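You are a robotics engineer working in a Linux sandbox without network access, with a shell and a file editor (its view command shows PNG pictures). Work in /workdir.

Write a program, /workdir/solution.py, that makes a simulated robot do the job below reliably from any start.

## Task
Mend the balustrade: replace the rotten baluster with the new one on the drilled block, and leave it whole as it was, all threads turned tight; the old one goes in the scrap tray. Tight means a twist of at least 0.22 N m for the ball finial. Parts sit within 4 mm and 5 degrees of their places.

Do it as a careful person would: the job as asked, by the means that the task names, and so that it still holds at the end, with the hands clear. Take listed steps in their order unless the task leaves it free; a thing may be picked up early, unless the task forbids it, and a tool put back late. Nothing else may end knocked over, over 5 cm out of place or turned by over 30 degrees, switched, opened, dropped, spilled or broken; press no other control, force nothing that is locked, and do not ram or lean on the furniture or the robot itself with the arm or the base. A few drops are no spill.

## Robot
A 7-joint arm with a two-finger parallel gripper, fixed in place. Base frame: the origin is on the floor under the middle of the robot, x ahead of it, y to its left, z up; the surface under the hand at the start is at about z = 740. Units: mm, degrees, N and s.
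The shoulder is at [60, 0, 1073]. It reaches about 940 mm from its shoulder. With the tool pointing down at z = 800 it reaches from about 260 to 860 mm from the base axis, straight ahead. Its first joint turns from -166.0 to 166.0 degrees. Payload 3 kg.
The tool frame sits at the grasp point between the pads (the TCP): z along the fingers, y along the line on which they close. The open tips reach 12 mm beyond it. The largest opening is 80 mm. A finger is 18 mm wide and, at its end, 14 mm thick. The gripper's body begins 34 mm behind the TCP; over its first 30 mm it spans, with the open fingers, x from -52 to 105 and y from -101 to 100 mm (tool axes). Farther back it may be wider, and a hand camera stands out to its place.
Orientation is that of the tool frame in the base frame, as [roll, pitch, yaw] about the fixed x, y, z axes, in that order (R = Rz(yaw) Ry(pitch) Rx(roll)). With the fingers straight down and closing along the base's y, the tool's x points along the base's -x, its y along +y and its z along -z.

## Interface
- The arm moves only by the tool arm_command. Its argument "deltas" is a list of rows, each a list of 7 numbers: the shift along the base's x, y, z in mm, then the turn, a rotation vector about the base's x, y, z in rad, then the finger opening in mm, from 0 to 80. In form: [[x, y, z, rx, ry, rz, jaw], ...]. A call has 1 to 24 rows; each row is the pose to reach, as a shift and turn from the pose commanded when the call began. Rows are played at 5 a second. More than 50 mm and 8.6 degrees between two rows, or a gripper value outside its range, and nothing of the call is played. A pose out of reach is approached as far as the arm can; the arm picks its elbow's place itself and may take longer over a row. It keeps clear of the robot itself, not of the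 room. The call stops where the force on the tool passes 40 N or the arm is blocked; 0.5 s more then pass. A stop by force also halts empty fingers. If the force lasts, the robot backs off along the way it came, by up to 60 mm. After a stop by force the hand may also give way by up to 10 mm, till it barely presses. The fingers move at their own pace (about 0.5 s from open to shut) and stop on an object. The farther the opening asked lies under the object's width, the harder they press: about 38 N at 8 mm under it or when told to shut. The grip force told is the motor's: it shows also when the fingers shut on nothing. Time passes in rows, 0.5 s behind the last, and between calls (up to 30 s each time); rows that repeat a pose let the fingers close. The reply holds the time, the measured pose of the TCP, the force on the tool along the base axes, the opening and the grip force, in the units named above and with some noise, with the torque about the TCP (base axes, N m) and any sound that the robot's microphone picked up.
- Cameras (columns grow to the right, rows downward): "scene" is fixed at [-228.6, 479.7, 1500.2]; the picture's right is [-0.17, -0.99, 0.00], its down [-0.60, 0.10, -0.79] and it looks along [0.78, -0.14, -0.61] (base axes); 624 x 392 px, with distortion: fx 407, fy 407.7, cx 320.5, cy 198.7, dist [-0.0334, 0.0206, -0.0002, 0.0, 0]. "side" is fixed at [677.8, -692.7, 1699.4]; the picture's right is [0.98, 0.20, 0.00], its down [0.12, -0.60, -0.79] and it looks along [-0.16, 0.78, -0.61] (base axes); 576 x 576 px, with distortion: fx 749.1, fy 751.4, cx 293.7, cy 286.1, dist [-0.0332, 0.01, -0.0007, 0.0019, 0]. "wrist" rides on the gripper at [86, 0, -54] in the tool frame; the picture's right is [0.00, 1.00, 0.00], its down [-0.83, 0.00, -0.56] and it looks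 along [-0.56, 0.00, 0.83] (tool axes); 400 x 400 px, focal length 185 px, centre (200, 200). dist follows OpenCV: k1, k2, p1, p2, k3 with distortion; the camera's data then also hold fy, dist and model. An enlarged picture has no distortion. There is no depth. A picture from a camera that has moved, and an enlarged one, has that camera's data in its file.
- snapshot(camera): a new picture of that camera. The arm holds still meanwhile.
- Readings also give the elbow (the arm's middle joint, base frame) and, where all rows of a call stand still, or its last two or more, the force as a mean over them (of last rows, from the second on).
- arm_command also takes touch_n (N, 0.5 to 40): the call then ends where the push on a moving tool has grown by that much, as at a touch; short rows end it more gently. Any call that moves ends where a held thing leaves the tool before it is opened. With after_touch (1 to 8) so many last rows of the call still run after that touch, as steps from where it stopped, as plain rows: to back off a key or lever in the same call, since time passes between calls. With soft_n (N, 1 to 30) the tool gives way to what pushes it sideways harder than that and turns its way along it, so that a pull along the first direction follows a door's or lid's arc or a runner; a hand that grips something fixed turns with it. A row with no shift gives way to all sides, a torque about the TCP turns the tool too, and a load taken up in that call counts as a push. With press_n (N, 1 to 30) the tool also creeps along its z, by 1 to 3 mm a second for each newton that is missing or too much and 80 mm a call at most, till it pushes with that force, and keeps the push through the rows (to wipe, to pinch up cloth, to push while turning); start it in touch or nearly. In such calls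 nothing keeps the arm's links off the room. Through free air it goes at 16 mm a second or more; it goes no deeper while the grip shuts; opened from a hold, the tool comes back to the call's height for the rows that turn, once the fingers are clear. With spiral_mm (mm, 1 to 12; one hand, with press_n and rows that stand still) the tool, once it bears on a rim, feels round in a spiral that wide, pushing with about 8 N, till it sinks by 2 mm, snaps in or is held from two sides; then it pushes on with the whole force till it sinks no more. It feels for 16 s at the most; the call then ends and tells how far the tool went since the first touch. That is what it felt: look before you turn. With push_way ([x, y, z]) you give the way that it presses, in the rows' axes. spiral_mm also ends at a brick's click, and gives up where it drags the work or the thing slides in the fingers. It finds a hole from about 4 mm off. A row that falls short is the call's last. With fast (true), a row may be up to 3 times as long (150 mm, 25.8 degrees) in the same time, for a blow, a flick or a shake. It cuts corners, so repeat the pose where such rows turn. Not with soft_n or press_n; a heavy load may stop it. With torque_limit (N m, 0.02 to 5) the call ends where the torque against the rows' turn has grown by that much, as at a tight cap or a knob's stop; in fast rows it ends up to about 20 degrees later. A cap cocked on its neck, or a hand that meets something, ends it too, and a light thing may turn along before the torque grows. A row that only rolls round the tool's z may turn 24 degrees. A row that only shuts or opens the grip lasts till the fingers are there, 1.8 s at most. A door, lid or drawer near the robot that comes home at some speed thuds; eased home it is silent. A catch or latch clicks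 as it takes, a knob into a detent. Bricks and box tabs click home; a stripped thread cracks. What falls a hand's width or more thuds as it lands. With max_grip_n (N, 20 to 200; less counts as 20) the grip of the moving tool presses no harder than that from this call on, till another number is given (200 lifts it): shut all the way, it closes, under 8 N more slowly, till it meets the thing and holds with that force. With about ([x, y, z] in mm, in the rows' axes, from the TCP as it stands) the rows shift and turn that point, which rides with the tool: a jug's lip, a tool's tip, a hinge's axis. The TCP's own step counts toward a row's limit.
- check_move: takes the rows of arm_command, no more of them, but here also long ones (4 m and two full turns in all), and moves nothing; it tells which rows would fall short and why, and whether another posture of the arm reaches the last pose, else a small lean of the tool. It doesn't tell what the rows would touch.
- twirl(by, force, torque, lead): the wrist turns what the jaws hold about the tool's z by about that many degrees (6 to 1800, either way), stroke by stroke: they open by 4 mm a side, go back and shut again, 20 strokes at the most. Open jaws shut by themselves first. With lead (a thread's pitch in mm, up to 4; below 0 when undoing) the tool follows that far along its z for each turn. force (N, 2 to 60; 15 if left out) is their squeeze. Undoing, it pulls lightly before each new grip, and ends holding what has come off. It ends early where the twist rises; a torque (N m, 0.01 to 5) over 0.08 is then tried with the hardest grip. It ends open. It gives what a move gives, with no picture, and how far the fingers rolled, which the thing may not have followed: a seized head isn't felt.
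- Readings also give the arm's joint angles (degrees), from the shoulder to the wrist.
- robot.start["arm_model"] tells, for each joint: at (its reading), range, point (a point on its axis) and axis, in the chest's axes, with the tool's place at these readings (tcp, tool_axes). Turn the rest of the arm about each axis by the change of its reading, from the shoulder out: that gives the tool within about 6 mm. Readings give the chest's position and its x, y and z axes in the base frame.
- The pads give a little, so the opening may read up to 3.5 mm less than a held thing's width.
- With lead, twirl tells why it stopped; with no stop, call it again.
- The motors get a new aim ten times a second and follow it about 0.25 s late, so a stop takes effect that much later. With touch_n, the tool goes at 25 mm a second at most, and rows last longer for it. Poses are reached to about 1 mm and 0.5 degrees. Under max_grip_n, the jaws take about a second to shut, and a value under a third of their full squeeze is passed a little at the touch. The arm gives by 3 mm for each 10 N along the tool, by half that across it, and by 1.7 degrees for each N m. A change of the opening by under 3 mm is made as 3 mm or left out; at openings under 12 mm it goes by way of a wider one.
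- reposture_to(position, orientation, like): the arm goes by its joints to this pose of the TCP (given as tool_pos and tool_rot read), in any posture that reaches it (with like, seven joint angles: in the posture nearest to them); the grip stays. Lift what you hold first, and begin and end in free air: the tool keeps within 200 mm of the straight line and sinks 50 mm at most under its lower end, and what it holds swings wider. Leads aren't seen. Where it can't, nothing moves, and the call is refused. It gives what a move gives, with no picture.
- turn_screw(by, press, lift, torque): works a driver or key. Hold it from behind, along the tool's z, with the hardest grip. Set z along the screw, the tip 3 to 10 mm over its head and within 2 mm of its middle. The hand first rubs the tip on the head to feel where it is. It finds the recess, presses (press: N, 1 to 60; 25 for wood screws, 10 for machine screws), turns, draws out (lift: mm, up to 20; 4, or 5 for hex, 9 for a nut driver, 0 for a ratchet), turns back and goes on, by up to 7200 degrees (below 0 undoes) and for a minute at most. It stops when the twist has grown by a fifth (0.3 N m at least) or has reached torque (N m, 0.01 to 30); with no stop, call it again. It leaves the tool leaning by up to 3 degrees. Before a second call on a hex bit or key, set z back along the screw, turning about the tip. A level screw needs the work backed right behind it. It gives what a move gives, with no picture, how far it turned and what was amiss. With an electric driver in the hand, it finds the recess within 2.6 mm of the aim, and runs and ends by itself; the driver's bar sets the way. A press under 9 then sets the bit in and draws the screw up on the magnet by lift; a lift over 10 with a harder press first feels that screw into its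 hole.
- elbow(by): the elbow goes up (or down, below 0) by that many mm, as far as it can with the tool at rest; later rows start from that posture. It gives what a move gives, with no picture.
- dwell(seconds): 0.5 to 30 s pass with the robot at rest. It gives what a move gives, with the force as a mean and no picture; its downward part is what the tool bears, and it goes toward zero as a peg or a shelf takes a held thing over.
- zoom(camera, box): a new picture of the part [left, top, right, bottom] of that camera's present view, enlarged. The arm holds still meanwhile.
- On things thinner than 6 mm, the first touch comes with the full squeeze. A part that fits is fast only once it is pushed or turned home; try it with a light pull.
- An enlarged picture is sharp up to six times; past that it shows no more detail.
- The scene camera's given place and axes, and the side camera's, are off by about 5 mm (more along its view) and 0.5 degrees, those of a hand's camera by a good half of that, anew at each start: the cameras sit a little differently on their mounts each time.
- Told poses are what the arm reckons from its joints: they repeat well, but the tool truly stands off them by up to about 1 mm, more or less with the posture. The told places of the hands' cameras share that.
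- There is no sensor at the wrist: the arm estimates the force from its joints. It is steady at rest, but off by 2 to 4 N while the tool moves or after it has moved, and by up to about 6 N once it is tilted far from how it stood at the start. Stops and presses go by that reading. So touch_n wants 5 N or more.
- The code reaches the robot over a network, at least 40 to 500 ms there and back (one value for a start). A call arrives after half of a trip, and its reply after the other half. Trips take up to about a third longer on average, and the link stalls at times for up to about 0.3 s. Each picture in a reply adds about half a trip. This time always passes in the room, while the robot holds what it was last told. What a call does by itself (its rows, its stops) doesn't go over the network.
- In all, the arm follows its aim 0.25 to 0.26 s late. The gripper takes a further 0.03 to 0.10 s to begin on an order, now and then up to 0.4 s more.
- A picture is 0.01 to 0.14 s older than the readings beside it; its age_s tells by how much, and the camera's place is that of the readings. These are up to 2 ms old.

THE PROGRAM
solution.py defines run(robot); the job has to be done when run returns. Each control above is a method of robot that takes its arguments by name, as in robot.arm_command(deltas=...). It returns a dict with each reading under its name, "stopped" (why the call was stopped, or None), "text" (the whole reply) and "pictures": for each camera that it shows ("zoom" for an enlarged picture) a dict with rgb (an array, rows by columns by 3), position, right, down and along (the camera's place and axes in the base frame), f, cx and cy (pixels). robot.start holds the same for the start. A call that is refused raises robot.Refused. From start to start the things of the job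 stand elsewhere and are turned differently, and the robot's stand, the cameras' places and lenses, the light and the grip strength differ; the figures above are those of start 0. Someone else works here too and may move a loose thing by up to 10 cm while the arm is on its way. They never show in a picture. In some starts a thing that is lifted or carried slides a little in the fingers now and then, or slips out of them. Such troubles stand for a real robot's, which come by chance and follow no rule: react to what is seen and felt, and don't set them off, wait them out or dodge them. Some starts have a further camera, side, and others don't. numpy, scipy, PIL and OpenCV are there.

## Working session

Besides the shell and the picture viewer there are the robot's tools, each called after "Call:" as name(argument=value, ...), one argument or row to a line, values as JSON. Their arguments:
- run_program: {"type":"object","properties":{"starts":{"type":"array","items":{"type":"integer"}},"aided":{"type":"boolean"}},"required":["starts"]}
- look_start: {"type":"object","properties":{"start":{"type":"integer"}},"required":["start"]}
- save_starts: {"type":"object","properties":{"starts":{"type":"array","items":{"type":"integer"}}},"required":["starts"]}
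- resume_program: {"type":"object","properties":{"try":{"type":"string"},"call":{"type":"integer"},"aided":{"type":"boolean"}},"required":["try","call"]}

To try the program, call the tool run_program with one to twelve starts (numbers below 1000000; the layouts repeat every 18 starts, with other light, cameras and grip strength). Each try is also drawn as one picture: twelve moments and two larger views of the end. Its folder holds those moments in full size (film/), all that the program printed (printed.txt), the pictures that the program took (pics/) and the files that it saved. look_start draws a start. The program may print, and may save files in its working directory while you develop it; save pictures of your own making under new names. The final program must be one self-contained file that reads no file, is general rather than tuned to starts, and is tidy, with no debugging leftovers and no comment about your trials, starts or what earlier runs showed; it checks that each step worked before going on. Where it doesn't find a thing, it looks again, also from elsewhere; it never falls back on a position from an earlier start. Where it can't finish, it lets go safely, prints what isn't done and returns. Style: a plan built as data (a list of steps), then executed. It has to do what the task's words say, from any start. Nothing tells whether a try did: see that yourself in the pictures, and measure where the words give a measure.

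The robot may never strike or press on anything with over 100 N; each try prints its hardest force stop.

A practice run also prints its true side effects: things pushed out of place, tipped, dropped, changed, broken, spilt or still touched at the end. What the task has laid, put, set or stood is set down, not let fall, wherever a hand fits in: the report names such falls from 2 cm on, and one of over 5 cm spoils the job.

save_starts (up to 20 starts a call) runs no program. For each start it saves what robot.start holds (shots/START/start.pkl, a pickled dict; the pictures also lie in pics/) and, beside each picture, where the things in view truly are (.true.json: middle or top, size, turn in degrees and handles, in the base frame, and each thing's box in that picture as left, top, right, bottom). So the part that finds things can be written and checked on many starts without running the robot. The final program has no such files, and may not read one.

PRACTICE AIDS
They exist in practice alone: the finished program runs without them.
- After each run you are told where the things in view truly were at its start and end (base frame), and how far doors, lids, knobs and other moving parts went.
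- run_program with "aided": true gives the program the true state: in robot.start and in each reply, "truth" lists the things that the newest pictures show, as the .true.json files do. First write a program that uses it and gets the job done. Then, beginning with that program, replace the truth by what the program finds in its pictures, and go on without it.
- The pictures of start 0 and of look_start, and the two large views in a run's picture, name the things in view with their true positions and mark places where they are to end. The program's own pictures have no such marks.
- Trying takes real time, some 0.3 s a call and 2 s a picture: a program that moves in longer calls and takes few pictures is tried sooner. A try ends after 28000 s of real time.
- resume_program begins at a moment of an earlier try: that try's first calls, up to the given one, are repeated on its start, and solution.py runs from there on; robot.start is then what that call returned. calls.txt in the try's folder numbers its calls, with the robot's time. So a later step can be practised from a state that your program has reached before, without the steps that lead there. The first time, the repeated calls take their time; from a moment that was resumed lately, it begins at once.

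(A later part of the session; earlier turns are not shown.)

Call:
run_program(
  starts=[613,614,615,616,617,618,619,620,621,622,623,624],
)

```text
start 613: the program ran to its end; ended at 1371 s after 719 calls; force stops 0; side effects: none; picture: runs/096_start613/film.png
truly, at the start (base frame, mm): balustrade sill middle [782.0, 310.0, 846.0], turned -61.0 degrees; baluster middle [743.0, 381.0, 841.0], turned -61.0 degrees; baluster middle [522.0, 147.0, 829.0], turned -54.0 degrees; baluster middle [796.0, 286.0, 841.0], turned -61.0 degrees; baluster middle [822.0, 239.0, 841.0], turned -61.0 degrees; drilled rail middle [782.0, 310.0, 913.0], turned -61.0 degrees; handrail middle [782.0, 310.0, 931.0], turned -61.0 degrees; ball finial middle [716.0, 428.0, 965.0], turned -61.0 degrees; ball finial middle [849.0, 192.0, 965.0], turned -61.0 degrees; rotten baluster middle [769.0, 333.0, 841.0], turned -61.0 degrees; scrap tray top [452.0, 442.0, 744.0], turned -26.0 degrees
truly, at the end (base frame, mm): balustrade sill middle [782.0, 310.0, 846.0], turned -60.0 degrees; baluster middle [742.0, 380.0, 841.0], turned -60.0 degrees; baluster middle [769.0, 333.0, 841.0], turned 13.0 degrees; baluster middle [796.0, 286.0, 841.0], turned -60.0 degrees; baluster middle [822.0, 239.0, 841.0], turned -61.0 degrees; drilled rail middle [782.0, 309.0, 913.0], turned -60.0 degrees; handrail middle [783.0, 310.0, 931.0], turned -61.0 degrees; ball finial middle [716.0, 427.0, 965.0], turned 5.0 degrees; ball finial middle [849.0, 192.0, 965.0], turned -161.0 degrees; rotten baluster middle [452.0, 436.0, 757.0], turned -26.0 degrees; scrap tray top [452.0, 442.0, 744.0], turned -26.0 degrees; drilled block middle [522.0, 147.0, 752.0], turned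 -54.0 degrees
lift the handrail off: the handrail slipped out
The second finial is tight; it held 0.42 N m.
The first finial is tight; it held 0.49 N m.
The balustrade is mended.

start 614: the program ran to its end; ended at 1330 s after 638 calls; force stops 0; side effects: none; picture: runs/096_start614/film.png
truly, at the start (base frame, mm): balustrade sill middle [727.0, 185.0, 846.0], turned -24.0 degrees; baluster middle [653.0, 217.0, 841.0], turned -24.0 degrees; baluster middle [599.0, 42.0, 829.0], turned -67.0 degrees; baluster middle [752.0, 174.0, 841.0], turned -24.0 degrees; baluster middle [802.0, 152.0, 841.0], turned -24.0 degrees; drilled rail middle [727.0, 185.0, 913.0], turned -24.0 degrees; handrail middle [727.0, 185.0, 931.0], turned -24.0 degrees; ball finial middle [604.0, 239.0, 965.0], turned -24.0 degrees; ball finial middle [851.0, 131.0, 965.0], turned -24.0 degrees; rotten baluster middle [703.0, 195.0, 841.0], turned -24.0 degrees; scrap tray top [359.0, 430.0, 744.0], turned -45.0 degrees; scrap tray middle [359.0, 430.0, 755.0], turned -45.0 degrees
truly, at the end (base frame, mm): balustrade sill middle [727.0, 185.0, 846.0], turned -23.0 degrees; baluster middle [653.0, 217.0, 841.0], turned -23.0 degrees; baluster middle [702.0, 196.0, 841.0], turned 49.0 degrees; baluster middle [752.0, 174.0, 841.0], turned -25.0 degrees; baluster middle [801.0, 153.0, 841.0], turned -24.0 degrees; drilled rail middle [727.0, 185.0, 913.0], turned -23.0 degrees; handrail middle [728.0, 184.0, 931.0], turned -23.0 degrees; ball finial middle [603.0, 238.0, 965.0], turned -93.0 degrees; ball finial middle [851.0, 131.0, 965.0], turned -128.0 degrees; rotten baluster middle [361.0, 431.0, 757.0], turned 135.0 degrees; scrap tray top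 [359.0, 430.0, 744.0], turned -45.0 degrees
The second finial is tight; it held 0.49 N m.
The first finial is tight; it held 0.34 N m.
The balustrade is mended.

start 615: the program ran to its end; ended at 941 s after 535 calls; force stops 0; side effects: none; picture: runs/096_start615/film.png
truly, at the start (base frame, mm): balustrade sill middle [467.0, 552.0, 846.0], turned -32.0 degrees; baluster middle [398.0, 595.0, 841.0], turned -32.0 degrees; baluster middle [246.0, 514.0, 829.0], turned -65.0 degrees; baluster middle [489.0, 538.0, 841.0], turned -32.0 degrees; baluster middle [535.0, 509.0, 841.0], turned -32.0 degrees; drilled rail middle [467.0, 552.0, 913.0], turned -32.0 degrees; handrail middle [467.0, 552.0, 931.0], turned -32.0 degrees; ball finial middle [352.0, 623.0, 965.0], turned -32.0 degrees; ball finial middle [581.0, 480.0, 965.0], turned -32.0 degrees; rotten baluster middle [444.0, 566.0, 841.0], turned -32.0 degrees; scrap tray top [79.0, 720.0, 744.0], turned 138.0 degrees; cramp wedge middle [458.0, 218.0, 752.0], turned 45.0 degrees; drilled block middle [246.0, 514.0, 752.0], turned -65.0 degrees
truly, at the end (base frame, mm): balustrade sill middle [466.0, 553.0, 846.0], turned -32.0 degrees; baluster middle [397.0, 596.0, 841.0], turned -32.0 degrees; baluster middle [443.0, 567.0, 841.0], turned -49.0 degrees; baluster middle [489.0, 539.0, 841.0], turned -32.0 degrees; baluster middle [534.0, 510.0, 841.0], turned -32.0 degrees; drilled rail middle [465.0, 553.0, 913.0], turned -32.0 degrees; handrail middle [466.0, 552.0, 931.0], turned -32.0 degrees; ball finial middle [351.0, 625.0, 965.0], turned 71.0 degrees; ball finial middle [580.0, 481.0, 965.0], turned -162.0 degrees; rotten baluster middle [69.0, 722.0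, 757.0], turned -43.0 degrees; scrap tray top [79.0, 720.0, 744.0], turned 138.0 degrees
The second finial is tight; it held 0.80 N m.
The first finial is tight; it held 0.54 N m.
The balustrade is mended.

start 616: the program ran to its end; ended at 976 s after 508 calls; force stops 0; side effects: none; picture: runs/096_start616/film.png
truly, at the start (base frame, mm): balustrade sill middle [582.0, -368.0, 846.0], turned -81.0 degrees; baluster middle [570.0, -288.0, 841.0], turned -81.0 degrees; baluster middle [380.0, -298.0, 829.0], turned -53.0 degrees; baluster middle [586.0, -395.0, 841.0], turned -81.0 degrees; baluster middle [594.0, -448.0, 841.0], turned -81.0 degrees; drilled rail middle [582.0, -368.0, 913.0], turned -81.0 degrees; handrail middle [582.0, -368.0, 931.0], turned -81.0 degrees; ball finial middle [562.0, -235.0, 965.0], turned -81.0 degrees; ball finial middle [602.0, -502.0, 965.0], turned -81.0 degrees; rotten baluster middle [578.0, -342.0, 841.0], turned -81.0 degrees; scrap tray top [458.0, 150.0, 744.0], turned -90.0 degrees; scrap tray middle [458.0, 150.0, 755.0], turned -90.0 degrees
truly, at the end (base frame, mm): balustrade sill middle [582.0, -368.0, 846.0], turned -82.0 degrees; baluster middle [570.0, -289.0, 841.0], turned -82.0 degrees; baluster middle [578.0, -342.0, 841.0], turned 59.0 degrees; baluster middle [586.0, -395.0, 841.0], turned -82.0 degrees; baluster middle [594.0, -449.0, 841.0], turned -82.0 degrees; drilled rail middle [583.0, -369.0, 913.0], turned -82.0 degrees; handrail middle [583.0, -367.0, 931.0], turned -82.0 degrees; ball finial middle [562.0, -235.0, 965.0], turned 170.0 degrees; ball finial middle [602.0, -502.0, 965.0], turned 36.0 degrees; rotten baluster middle [464.0, 151.0,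 757.0], turned -90.0 degrees; scrap tray top [458.0, 150.0, 744.0], turned -90.0 degrees; drilled block middle [380.0, -298.0, 752.0], turned -53.0 degrees
The second finial is tight; it held 0.55 N m.
The first finial is tight; it held 0.64 N m.
The balustrade is mended.

start 617: the program ran to its end; ended at 997 s after 533 calls; force stops 0; side effects: none; picture: runs/096_start617/film.png
truly, at the start (base frame, mm): balustrade sill middle [584.0, 348.0, 846.0], turned -28.0 degrees; baluster middle [512.0, 386.0, 841.0], turned -28.0 degrees; baluster middle [409.0, 222.0, 829.0], turned -10.0 degrees; baluster middle [607.0, 335.0, 841.0], turned -28.0 degrees; baluster middle [655.0, 310.0, 841.0], turned -28.0 degrees; drilled rail middle [584.0, 348.0, 913.0], turned -28.0 degrees; handrail middle [584.0, 348.0, 931.0], turned -28.0 degrees; ball finial middle [464.0, 411.0, 965.0], turned -28.0 degrees; ball finial middle [703.0, 285.0, 965.0], turned -28.0 degrees; rotten baluster middle [560.0, 361.0, 841.0], turned -28.0 degrees; scrap tray top [41.0, 677.0, 744.0], turned -45.0 degrees
truly, at the end (base frame, mm): balustrade sill middle [583.0, 347.0, 846.0], turned -28.0 degrees; baluster middle [512.0, 385.0, 841.0], turned -28.0 degrees; baluster middle [560.0, 360.0, 841.0], turned 80.0 degrees; baluster middle [607.0, 334.0, 841.0], turned -28.0 degrees; baluster middle [655.0, 309.0, 841.0], turned -28.0 degrees; drilled rail middle [584.0, 347.0, 913.0], turned -28.0 degrees; handrail middle [583.0, 348.0, 931.0], turned -28.0 degrees; ball finial middle [464.0, 411.0, 965.0], turned -176.0 degrees; ball finial middle [702.0, 283.0, 965.0], turned -9.0 degrees; rotten baluster middle [35.0, 671.0, 757.0], turned 138.0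 degrees; scrap tray top [41.0, 678.0, 744.0], turned -45.0 degrees; drilled block middle [409.0, 222.0, 752.0], turned -10.0 degrees
The second finial is tight; it held 0.74 N m.
The first finial is tight; it held 0.64 N m.
The balustrade is mended.

start 618: the program ran to its end; ended at 1100 s after 582 calls; force stops 0; side effects: none; picture: runs/096_start618/film.png
truly, at the start (base frame, mm): balustrade sill middle [692.0, 330.0, 846.0], turned -16.0 degrees; baluster middle [614.0, 352.0, 841.0], turned -16.0 degrees; baluster middle [505.0, 138.0, 829.0], turned -71.0 degrees; baluster middle [718.0, 322.0, 841.0], turned -16.0 degrees; baluster middle [770.0, 307.0, 841.0], turned -16.0 degrees; drilled rail middle [692.0, 330.0, 913.0], turned -16.0 degrees; handrail middle [692.0, 330.0, 931.0], turned -16.0 degrees; ball finial middle [563.0, 367.0, 965.0], turned -16.0 degrees; ball finial middle [822.0, 292.0, 965.0], turned -16.0 degrees; rotten baluster middle [666.0, 337.0, 841.0], turned -16.0 degrees; scrap tray top [253.0, 536.0, 744.0], turned -45.0 degrees
truly, at the end (base frame, mm): balustrade sill middle [692.0, 330.0, 846.0], turned -16.0 degrees; baluster middle [615.0, 352.0, 841.0], turned -16.0 degrees; baluster middle [667.0, 337.0, 841.0], turned 46.0 degrees; baluster middle [718.0, 322.0, 841.0], turned -16.0 degrees; baluster middle [770.0, 307.0, 841.0], turned -16.0 degrees; drilled rail middle [693.0, 330.0, 913.0], turned -16.0 degrees; handrail middle [693.0, 329.0, 931.0], turned -16.0 degrees; ball finial middle [563.0, 367.0, 965.0], turned -70.0 degrees; ball finial middle [822.0, 292.0, 965.0], turned -141.0 degrees; rotten baluster middle [246.0, 532.0, 757.0], turned 137.0 degrees; scrap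 tray top [254.0, 536.0, 744.0], turned -45.0 degrees; drilled block middle [505.0, 138.0, 752.0], turned -71.0 degrees
The second finial is tight; it held 0.52 N m.
The first finial is tight; it held 0.33 N m.
The balustrade is mended.

start 619: the program ran to its end; ended at 1206 s after 619 calls; force stops 0; side effects: none; picture: runs/096_start619/film.png
truly, at the start (base frame, mm): balustrade sill middle [600.0, 488.0, 846.0], turned -70.0 degrees; baluster middle [573.0, 565.0, 841.0], turned -70.0 degrees; baluster middle [358.0, 276.0, 829.0], turned -29.0 degrees; baluster middle [609.0, 463.0, 841.0], turned -70.0 degrees; baluster middle [627.0, 412.0, 841.0], turned -70.0 degrees; drilled rail middle [600.0, 488.0, 913.0], turned -70.0 degrees; handrail middle [600.0, 488.0, 931.0], turned -70.0 degrees; ball finial middle [555.0, 615.0, 965.0], turned -70.0 degrees; ball finial middle [645.0, 361.0, 965.0], turned -70.0 degrees; rotten baluster middle [591.0, 514.0, 841.0], turned -70.0 degrees; scrap tray top [41.0, 677.0, 744.0], turned -45.0 degrees
truly, at the end (base frame, mm): balustrade sill middle [599.0, 489.0, 846.0], turned -71.0 degrees; baluster middle [572.0, 565.0, 841.0], turned -71.0 degrees; baluster middle [589.0, 514.0, 841.0], turned 7.0 degrees; baluster middle [608.0, 464.0, 841.0], turned -71.0 degrees; baluster middle [626.0, 413.0, 841.0], turned -71.0 degrees; drilled rail middle [599.0, 488.0, 913.0], turned -71.0 degrees; handrail middle [598.0, 489.0, 931.0], turned -71.0 degrees; ball finial middle [554.0, 616.0, 965.0], turned -126.0 degrees; ball finial middle [643.0, 362.0, 965.0], turned -63.0 degrees; rotten baluster middle [28.0, 681.0, 757.0], turned 137.0 degrees; scrap tray top [41.0,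 677.0, 744.0], turned -45.0 degrees; drilled block middle [358.0, 276.0, 752.0], turned -29.0 degrees
The second finial is tight; it held 0.42 N m.
The first finial is tight; it held 0.43 N m.
The balustrade is mended.

start 620: the program ran to its end; ended at 1485 s after 656 calls; force stops 0; side effects: none; picture: runs/096_start620/film.png
truly, at the start (base frame, mm): balustrade sill middle [715.0, 324.0, 846.0], turned -88.0 degrees; baluster middle [713.0, 405.0, 841.0], turned -88.0 degrees; baluster middle [533.0, 134.0, 829.0], turned -11.0 degrees; baluster middle [716.0, 297.0, 841.0], turned -88.0 degrees; baluster middle [718.0, 243.0, 841.0], turned -88.0 degrees; drilled rail middle [715.0, 324.0, 913.0], turned -88.0 degrees; handrail middle [715.0, 324.0, 931.0], turned -88.0 degrees; ball finial middle [711.0, 459.0, 965.0], turned -88.0 degrees; ball finial middle [720.0, 189.0, 965.0], turned -88.0 degrees; rotten baluster middle [714.0, 351.0, 841.0], turned -88.0 degrees; scrap tray top [253.0, 536.0, 744.0], turned -45.0 degrees
truly, at the end (base frame, mm): balustrade sill middle [716.0, 326.0, 846.0], turned -88.0 degrees; baluster middle [713.0, 407.0, 841.0], turned -85.0 degrees; baluster middle [714.0, 353.0, 841.0], turned 35.0 degrees; baluster middle [716.0, 299.0, 841.0], turned -88.0 degrees; baluster middle [718.0, 245.0, 841.0], turned -88.0 degrees; drilled rail middle [715.0, 327.0, 913.0], turned -88.0 degrees; handrail middle [715.0, 325.0, 931.0], turned -88.0 degrees; ball finial middle [711.0, 461.0, 965.0], turned 142.0 degrees; ball finial middle [720.0, 191.0, 965.0], turned 43.0 degrees; rotten baluster middle [252.0, 534.0, 757.0], turned -45.0 degrees; scrap tray top [254.0, 537.0, 744.0],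 turned -45.0 degrees; drilled block middle [533.0, 134.0, 752.0], turned -11.0 degrees
put the drilled rail back: the drilled rail slipped out
put the handrail back: the handrail slipped out
The second finial is tight; it held 0.33 N m.
The first finial is tight; it held 0.69 N m.
The balustrade is mended.

start 621: the program ran to its end; ended at 260 s after 129 calls; force stops 0; side effects: none; picture: runs/096_start621/film.png
truly, at the start (base frame, mm): balustrade sill middle [671.0, 356.0, 846.0], turned -54.0 degrees; baluster middle [624.0, 422.0, 841.0], turned -54.0 degrees; baluster middle [409.0, 327.0, 829.0], turned -57.0 degrees; baluster middle [687.0, 335.0, 841.0], turned -54.0 degrees; baluster middle [719.0, 291.0, 841.0], turned -54.0 degrees; drilled rail middle [671.0, 356.0, 913.0], turned -54.0 degrees; handrail middle [671.0, 356.0, 931.0], turned -54.0 degrees; ball finial middle [592.0, 465.0, 965.0], turned -54.0 degrees; ball finial middle [751.0, 248.0, 965.0], turned -54.0 degrees; rotten baluster middle [655.0, 378.0, 841.0], turned -54.0 degrees; scrap tray top [183.0, 748.0, 744.0], turned -45.0 degrees
truly, at the end (base frame, mm): balustrade sill middle [569.0, 327.0, 846.0], turned -23.0 degrees; baluster middle [494.0, 359.0, 841.0], turned -23.0 degrees; baluster middle [396.0, 308.0, 829.0], turned -42.0 degrees; baluster middle [594.0, 317.0, 841.0], turned -22.0 degrees; baluster middle [644.0, 297.0, 841.0], turned -22.0 degrees; drilled rail middle [569.0, 327.0, 913.0], turned -23.0 degrees; handrail middle [569.0, 327.0, 931.0], turned -23.0 degrees; ball finial middle [444.0, 379.0, 965.0], turned -23.0 degrees; ball finial middle [694.0, 276.0, 972.0], turned 107.0 degrees; rotten baluster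 middle [544.0, 338.0, 841.0], turned -23.0 degrees; scrap tray top [183.0, 748.0, 744.0], turned -45.0 degrees
unscrew the first finial: the first finial slipped out
unscrew the first finial: the first finial does not turn
unscrew the first finial: the first finial does not turn
unscrew the first finial: the first finial does not turn
Not done: unscrew the first finial; unscrew the second finial; lift the handrail off; lift the drilled rail off; find the rotten baluster; lay the rotten baluster in the tray; put the new baluster in; put the drilled rail back; put the handrail back; screw the second finial tight; screw the first finial tight; set the balustrade straight; check the balustrade; stand clear

start 622: the program ran to its end; ended at 1455 s after 639 calls; force stops 0; side effects: none; picture: runs/096_start622/film.png
truly, at the start (base frame, mm): balustrade sill middle [803.0, 238.0, 846.0], turned -71.0 degrees; baluster middle [777.0, 315.0, 841.0], turned -71.0 degrees; baluster middle [595.0, 38.0, 829.0], turned -79.0 degrees; baluster middle [812.0, 212.0, 841.0], turned -71.0 degrees; baluster middle [829.0, 161.0, 841.0], turned -71.0 degrees; drilled rail middle [803.0, 238.0, 913.0], turned -71.0 degrees; handrail middle [803.0, 238.0, 931.0], turned -71.0 degrees; ball finial middle [760.0, 366.0, 965.0], turned -71.0 degrees; ball finial middle [846.0, 110.0, 965.0], turned -71.0 degrees; rotten baluster middle [795.0, 264.0, 841.0], turned -71.0 degrees; scrap tray top [431.0, 332.0, 744.0], turned -176.0 degrees; leaflet middle [503.0, 665.0, 873.0], turned -52.0 degrees; scrap tray middle [431.0, 332.0, 755.0], turned -176.0 degrees
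truly, at the end (base frame, mm): balustrade sill middle [804.0, 238.0, 846.0], turned -71.0 degrees; baluster middle [778.0, 314.0, 841.0], turned -72.0 degrees; baluster middle [796.0, 263.0, 841.0], turned -5.0 degrees; baluster middle [813.0, 212.0, 841.0], turned -72.0 degrees; baluster middle [830.0, 161.0, 841.0], turned -72.0 degrees; drilled rail middle [804.0, 238.0, 913.0], turned -72.0 degrees; handrail middle [804.0, 238.0, 931.0], turned -72.0 degrees; ball finial middle [761.0, 366.0, 965.0], turned 167.0 degrees; ball finial middle [847.0, 109.0, 965.0], turned 106.0 degrees; rotten baluster middle [430.0, 330.0, 757.0], turned 6.0 degrees; scrap tray top [431.0, 332.0, 744.0], turned -176.0 degrees
The second finial is tight; it held 0.83 N m.
The first finial is tight; it held 0.47 N m.
The balustrade is mended.

start 623: the program ran to its end; ended at 957 s after 497 calls; force stops 0; side effects: none; picture: runs/096_start623/film.png
truly, at the start (base frame, mm): balustrade sill middle [670.0, -227.0, 846.0], turned -46.0 degrees; baluster middle [614.0, -169.0, 841.0], turned -46.0 degrees; baluster middle [585.0, -516.0, 829.0], turned -61.0 degrees; baluster middle [689.0, -247.0, 841.0], turned -46.0 degrees; baluster middle [726.0, -286.0, 841.0], turned -46.0 degrees; drilled rail middle [670.0, -227.0, 913.0], turned -46.0 degrees; handrail middle [670.0, -227.0, 931.0], turned -46.0 degrees; ball finial middle [577.0, -130.0, 965.0], turned -46.0 degrees; ball finial middle [763.0, -325.0, 965.0], turned -46.0 degrees; rotten baluster middle [651.0, -208.0, 841.0], turned -46.0 degrees; scrap tray top [608.0, 100.0, 744.0], turned -90.0 degrees
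truly, at the end (base frame, mm): balustrade sill middle [671.0, -228.0, 846.0], turned -46.0 degrees; baluster middle [615.0, -169.0, 841.0], turned -46.0 degrees; baluster middle [652.0, -208.0, 841.0], turned -31.0 degrees; baluster middle [689.0, -247.0, 841.0], turned -46.0 degrees; baluster middle [727.0, -286.0, 841.0], turned -46.0 degrees; drilled rail middle [671.0, -228.0, 913.0], turned -46.0 degrees; handrail middle [671.0, -228.0, 931.0], turned -46.0 degrees; ball finial middle [577.0, -130.0, 965.0], turned 163.0 degrees; ball finial middle [764.0, -325.0, 965.0], turned 66.0 degrees; rotten baluster middle [615.0, 102.0, 757.0], turned 90.0 degrees; scrap tray top [608.0, 100.0, 744.0], turned -90.0 degrees
The second finial is tight; it held 0.58 N m.
The first finial is tight; it held 0.79 N m.
The balustrade is mended.

start 624: the program ran to its end; ended at 1061 s after 499 calls; force stops 0; side effects: none; picture: runs/096_start624/film.png
truly, at the start (base frame, mm): balustrade sill middle [516.0, 411.0, 846.0], turned -75.0 degrees; baluster middle [495.0, 490.0, 841.0], turned -75.0 degrees; baluster middle [721.0, 227.0, 829.0], turned -67.0 degrees; baluster middle [523.0, 385.0, 841.0], turned -75.0 degrees; baluster middle [537.0, 333.0, 841.0], turned -75.0 degrees; drilled rail middle [516.0, 411.0, 913.0], turned -75.0 degrees; handrail middle [516.0, 411.0, 931.0], turned -75.0 degrees; ball finial middle [481.0, 542.0, 965.0], turned -75.0 degrees; ball finial middle [551.0, 281.0, 965.0], turned -75.0 degrees; rotten baluster middle [509.0, 437.0, 841.0], turned -75.0 degrees; scrap tray top [289.0, 571.0, 744.0], turned -45.0 degrees
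truly, at the end (base frame, mm): balustrade sill middle [516.0, 413.0, 846.0], turned -75.0 degrees; baluster middle [495.0, 491.0, 841.0], turned -75.0 degrees; baluster middle [509.0, 439.0, 841.0], turned -11.0 degrees; baluster middle [523.0, 387.0, 841.0], turned -75.0 degrees; baluster middle [537.0, 334.0, 841.0], turned -75.0 degrees; drilled rail middle [516.0, 412.0, 913.0], turned -75.0 degrees; handrail middle [515.0, 413.0, 931.0], turned -75.0 degrees; ball finial middle [481.0, 543.0, 965.0], turned 35.0 degrees; ball finial middle [551.0, 282.0, 965.0], turned -11.0 degrees; rotten baluster middle [283.0, 568.0, 757.0], turned 135.0 degrees; scrap tray top [289.0, 571.0, 744.0], turned -45.0 degrees
put the handrail back: the handrail does not come away
The second finial is tight; it held 0.36 N m.
The first finial is tight; it held 0.60 N m.
The balustrade is mended.
```

```bash
cd /workdir && md5sum solution.py dev/final_b.py && ls runs | tail -15 && ls runs/096_start621 && cat runs/096_start621/printed.txt && wc -l src/*.py solution.py
```

```text
ce5ad0f01e4c8e4497b852caa3cd7e8e  solution.py
ce5ad0f01e4c8e4497b852caa3cd7e8e  dev/final_b.py
093_start523
094_start505
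095_start505
096_start613
096_start614
096_start615
096_start616
096_start617
096_start618
096_start619
096_start620
096_start621
096_start622
096_start623
096_start624
calls.txt
film
film.png
pics
printed.txt
solution.py
unscrew the first finial: the first finial slipped out
unscrew the first finial: the first finial does not turn
unscrew the first finial: the first finial does not turn
unscrew the first finial: the first finial does not turn
Not done: unscrew the first finial; unscrew the second finial; lift the handrail off; lift the drilled rail off; find the rotten baluster; lay the rotten baluster in the tray; put the new baluster in; put the drilled rail back; put the handrail back; screw the second finial tight; screw the first finial tight; set the balustrade straight; check the balustrade; stand clear
   264 src/10_geometry.py
   109 src/20_parts.py
   215 src/30_vision.py
   129 src/40_search.py
   288 src/50_arm.py
   312 src/60_job.py
   591 src/70_skills.py
   223 src/90_plan.py
  2131 solution.py
  4262 total
```

```bash
cd /workdir && cut -c1-230 runs/096_start621/calls.txt
```

```text
1 6.7 s arm_command
2 6.7 s snapshot
3 11.8 s arm_command
4 11.9 s snapshot
5 15.3 s arm_command
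6 15.4 s snapshot
7 18.8 s arm_command
8 18.8 s snapshot
9 22.6 s arm_command
10 22.6 s snapshot
11 25.6 s arm_command
12 25.7 s snapshot
13 28.7 s arm_command
14 28.8 s snapshot
15 31.9 s arm_command
16 32.0 s snapshot
17 41.2 s arm_command
18 42.0 s arm_command
19 42.1 s zoom
20 43.3 s arm_command
21 46.8 s arm_command
22 46.9 s zoom
23 47.7 s arm_command
24 50.2 s arm_command
25 51.1 s arm_command
26 52.1 s arm_command
27 53.1 s arm_command
28 53.8 s arm_command
29 54.8 s arm_command
30 56.1 s arm_command
31 56.2 s zoom
32 60.9 s arm_command
33 60.9 s zoom
34 62.0 s arm_command
35 64.8 s arm_command
36 64.8 s zoom
37 65.7 s arm_command
38 67.8 s arm_command
39 71.2 s arm_command
40 72.1 s arm_command
41 75.5 s arm_command
42 77.7 s arm_command
43 81.1 s arm_command
44 82.1 s arm_command
45 85.4 s arm_command
46 87.9 s arm_command
47 91.3 s arm_command
48 92.2 s arm_command
49 95.7 s arm_command
50 97.9 s arm_command
51 101.3 s arm_command
52 102.2 s arm_command
53 105.6 s arm_command
54 108.6 s arm_command
55 111.9 s arm_command
56 112.9 s arm_command
57 116.2 s arm_command
58 118.5 s arm_command
59 122.1 s arm_command
60 123.0 s arm_command
61 126.4 s arm_command
62 128.9 s arm_command
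63 132.3 s arm_command
64 133.3 s arm_command
65 136.8 s arm_command
66 138.9 s arm_command
67 142.3 s arm_command
68 143.2 s arm_command
69 146.7 s arm_command
70 149.1 s arm_command
71 152.4 s arm_command
72 153.2 s arm_command
73 153.9 s arm_command
74 155.7 s arm_command
75 157.0 s arm_command
76 157.9 s arm_command
77 159.3 s arm_command
78 164.7 s arm_command
79 166.4 s arm_command
80 166.4 s snapshot
81 169.4 s arm_command
82 169.5 s snapshot
83 175.9 s arm_command
84 176.0 s zoom
85 179.2 s arm_command
86 179.3 s zoom
87 182.5 s arm_command
88 182.5 s zoom
89 189.6 s arm_command
90 191.1 s arm_command
91 191.2 s zoom
92 192.2 s arm_command
93 195.0 s arm_command
94 195.1 s zoom
95 195.9 s arm_command
96 198.8 s arm_command
97 202.0 s arm_command
98 202.9 s arm_command
99 204.3 s arm_command
100 210.0 s arm_command
101 211.2 s arm_command
102 211.2 s zoom
103 211.4 s snapshot
104 215.3 s arm_command
105 215.3 s snapshot
106 219.2 s arm_command
107 219.3 s zoom
108 220.4 s arm_command
109 223.1 s arm_command
110 223.2 s zoom
111 224.0 s arm_command
112 226.9 s arm_command
113 230.0 s arm_command
114 230.8 s arm_command
115 232.1 s arm_command
116 237.8 s arm_command
117 239.9 s arm_command
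118 240.0 s zoom
119 240.1 s snapshot
120 241.8 s arm_command
121 241.8 s zoom
122 242.9 s arm_command
123 245.7 s arm_command
124 245.7 s zoom
125 246.5 s arm_command
126 249.4 s arm_command
127 253.1 s arm_command
128 258.6 s arm_command
129 259.8 s arm_command
```

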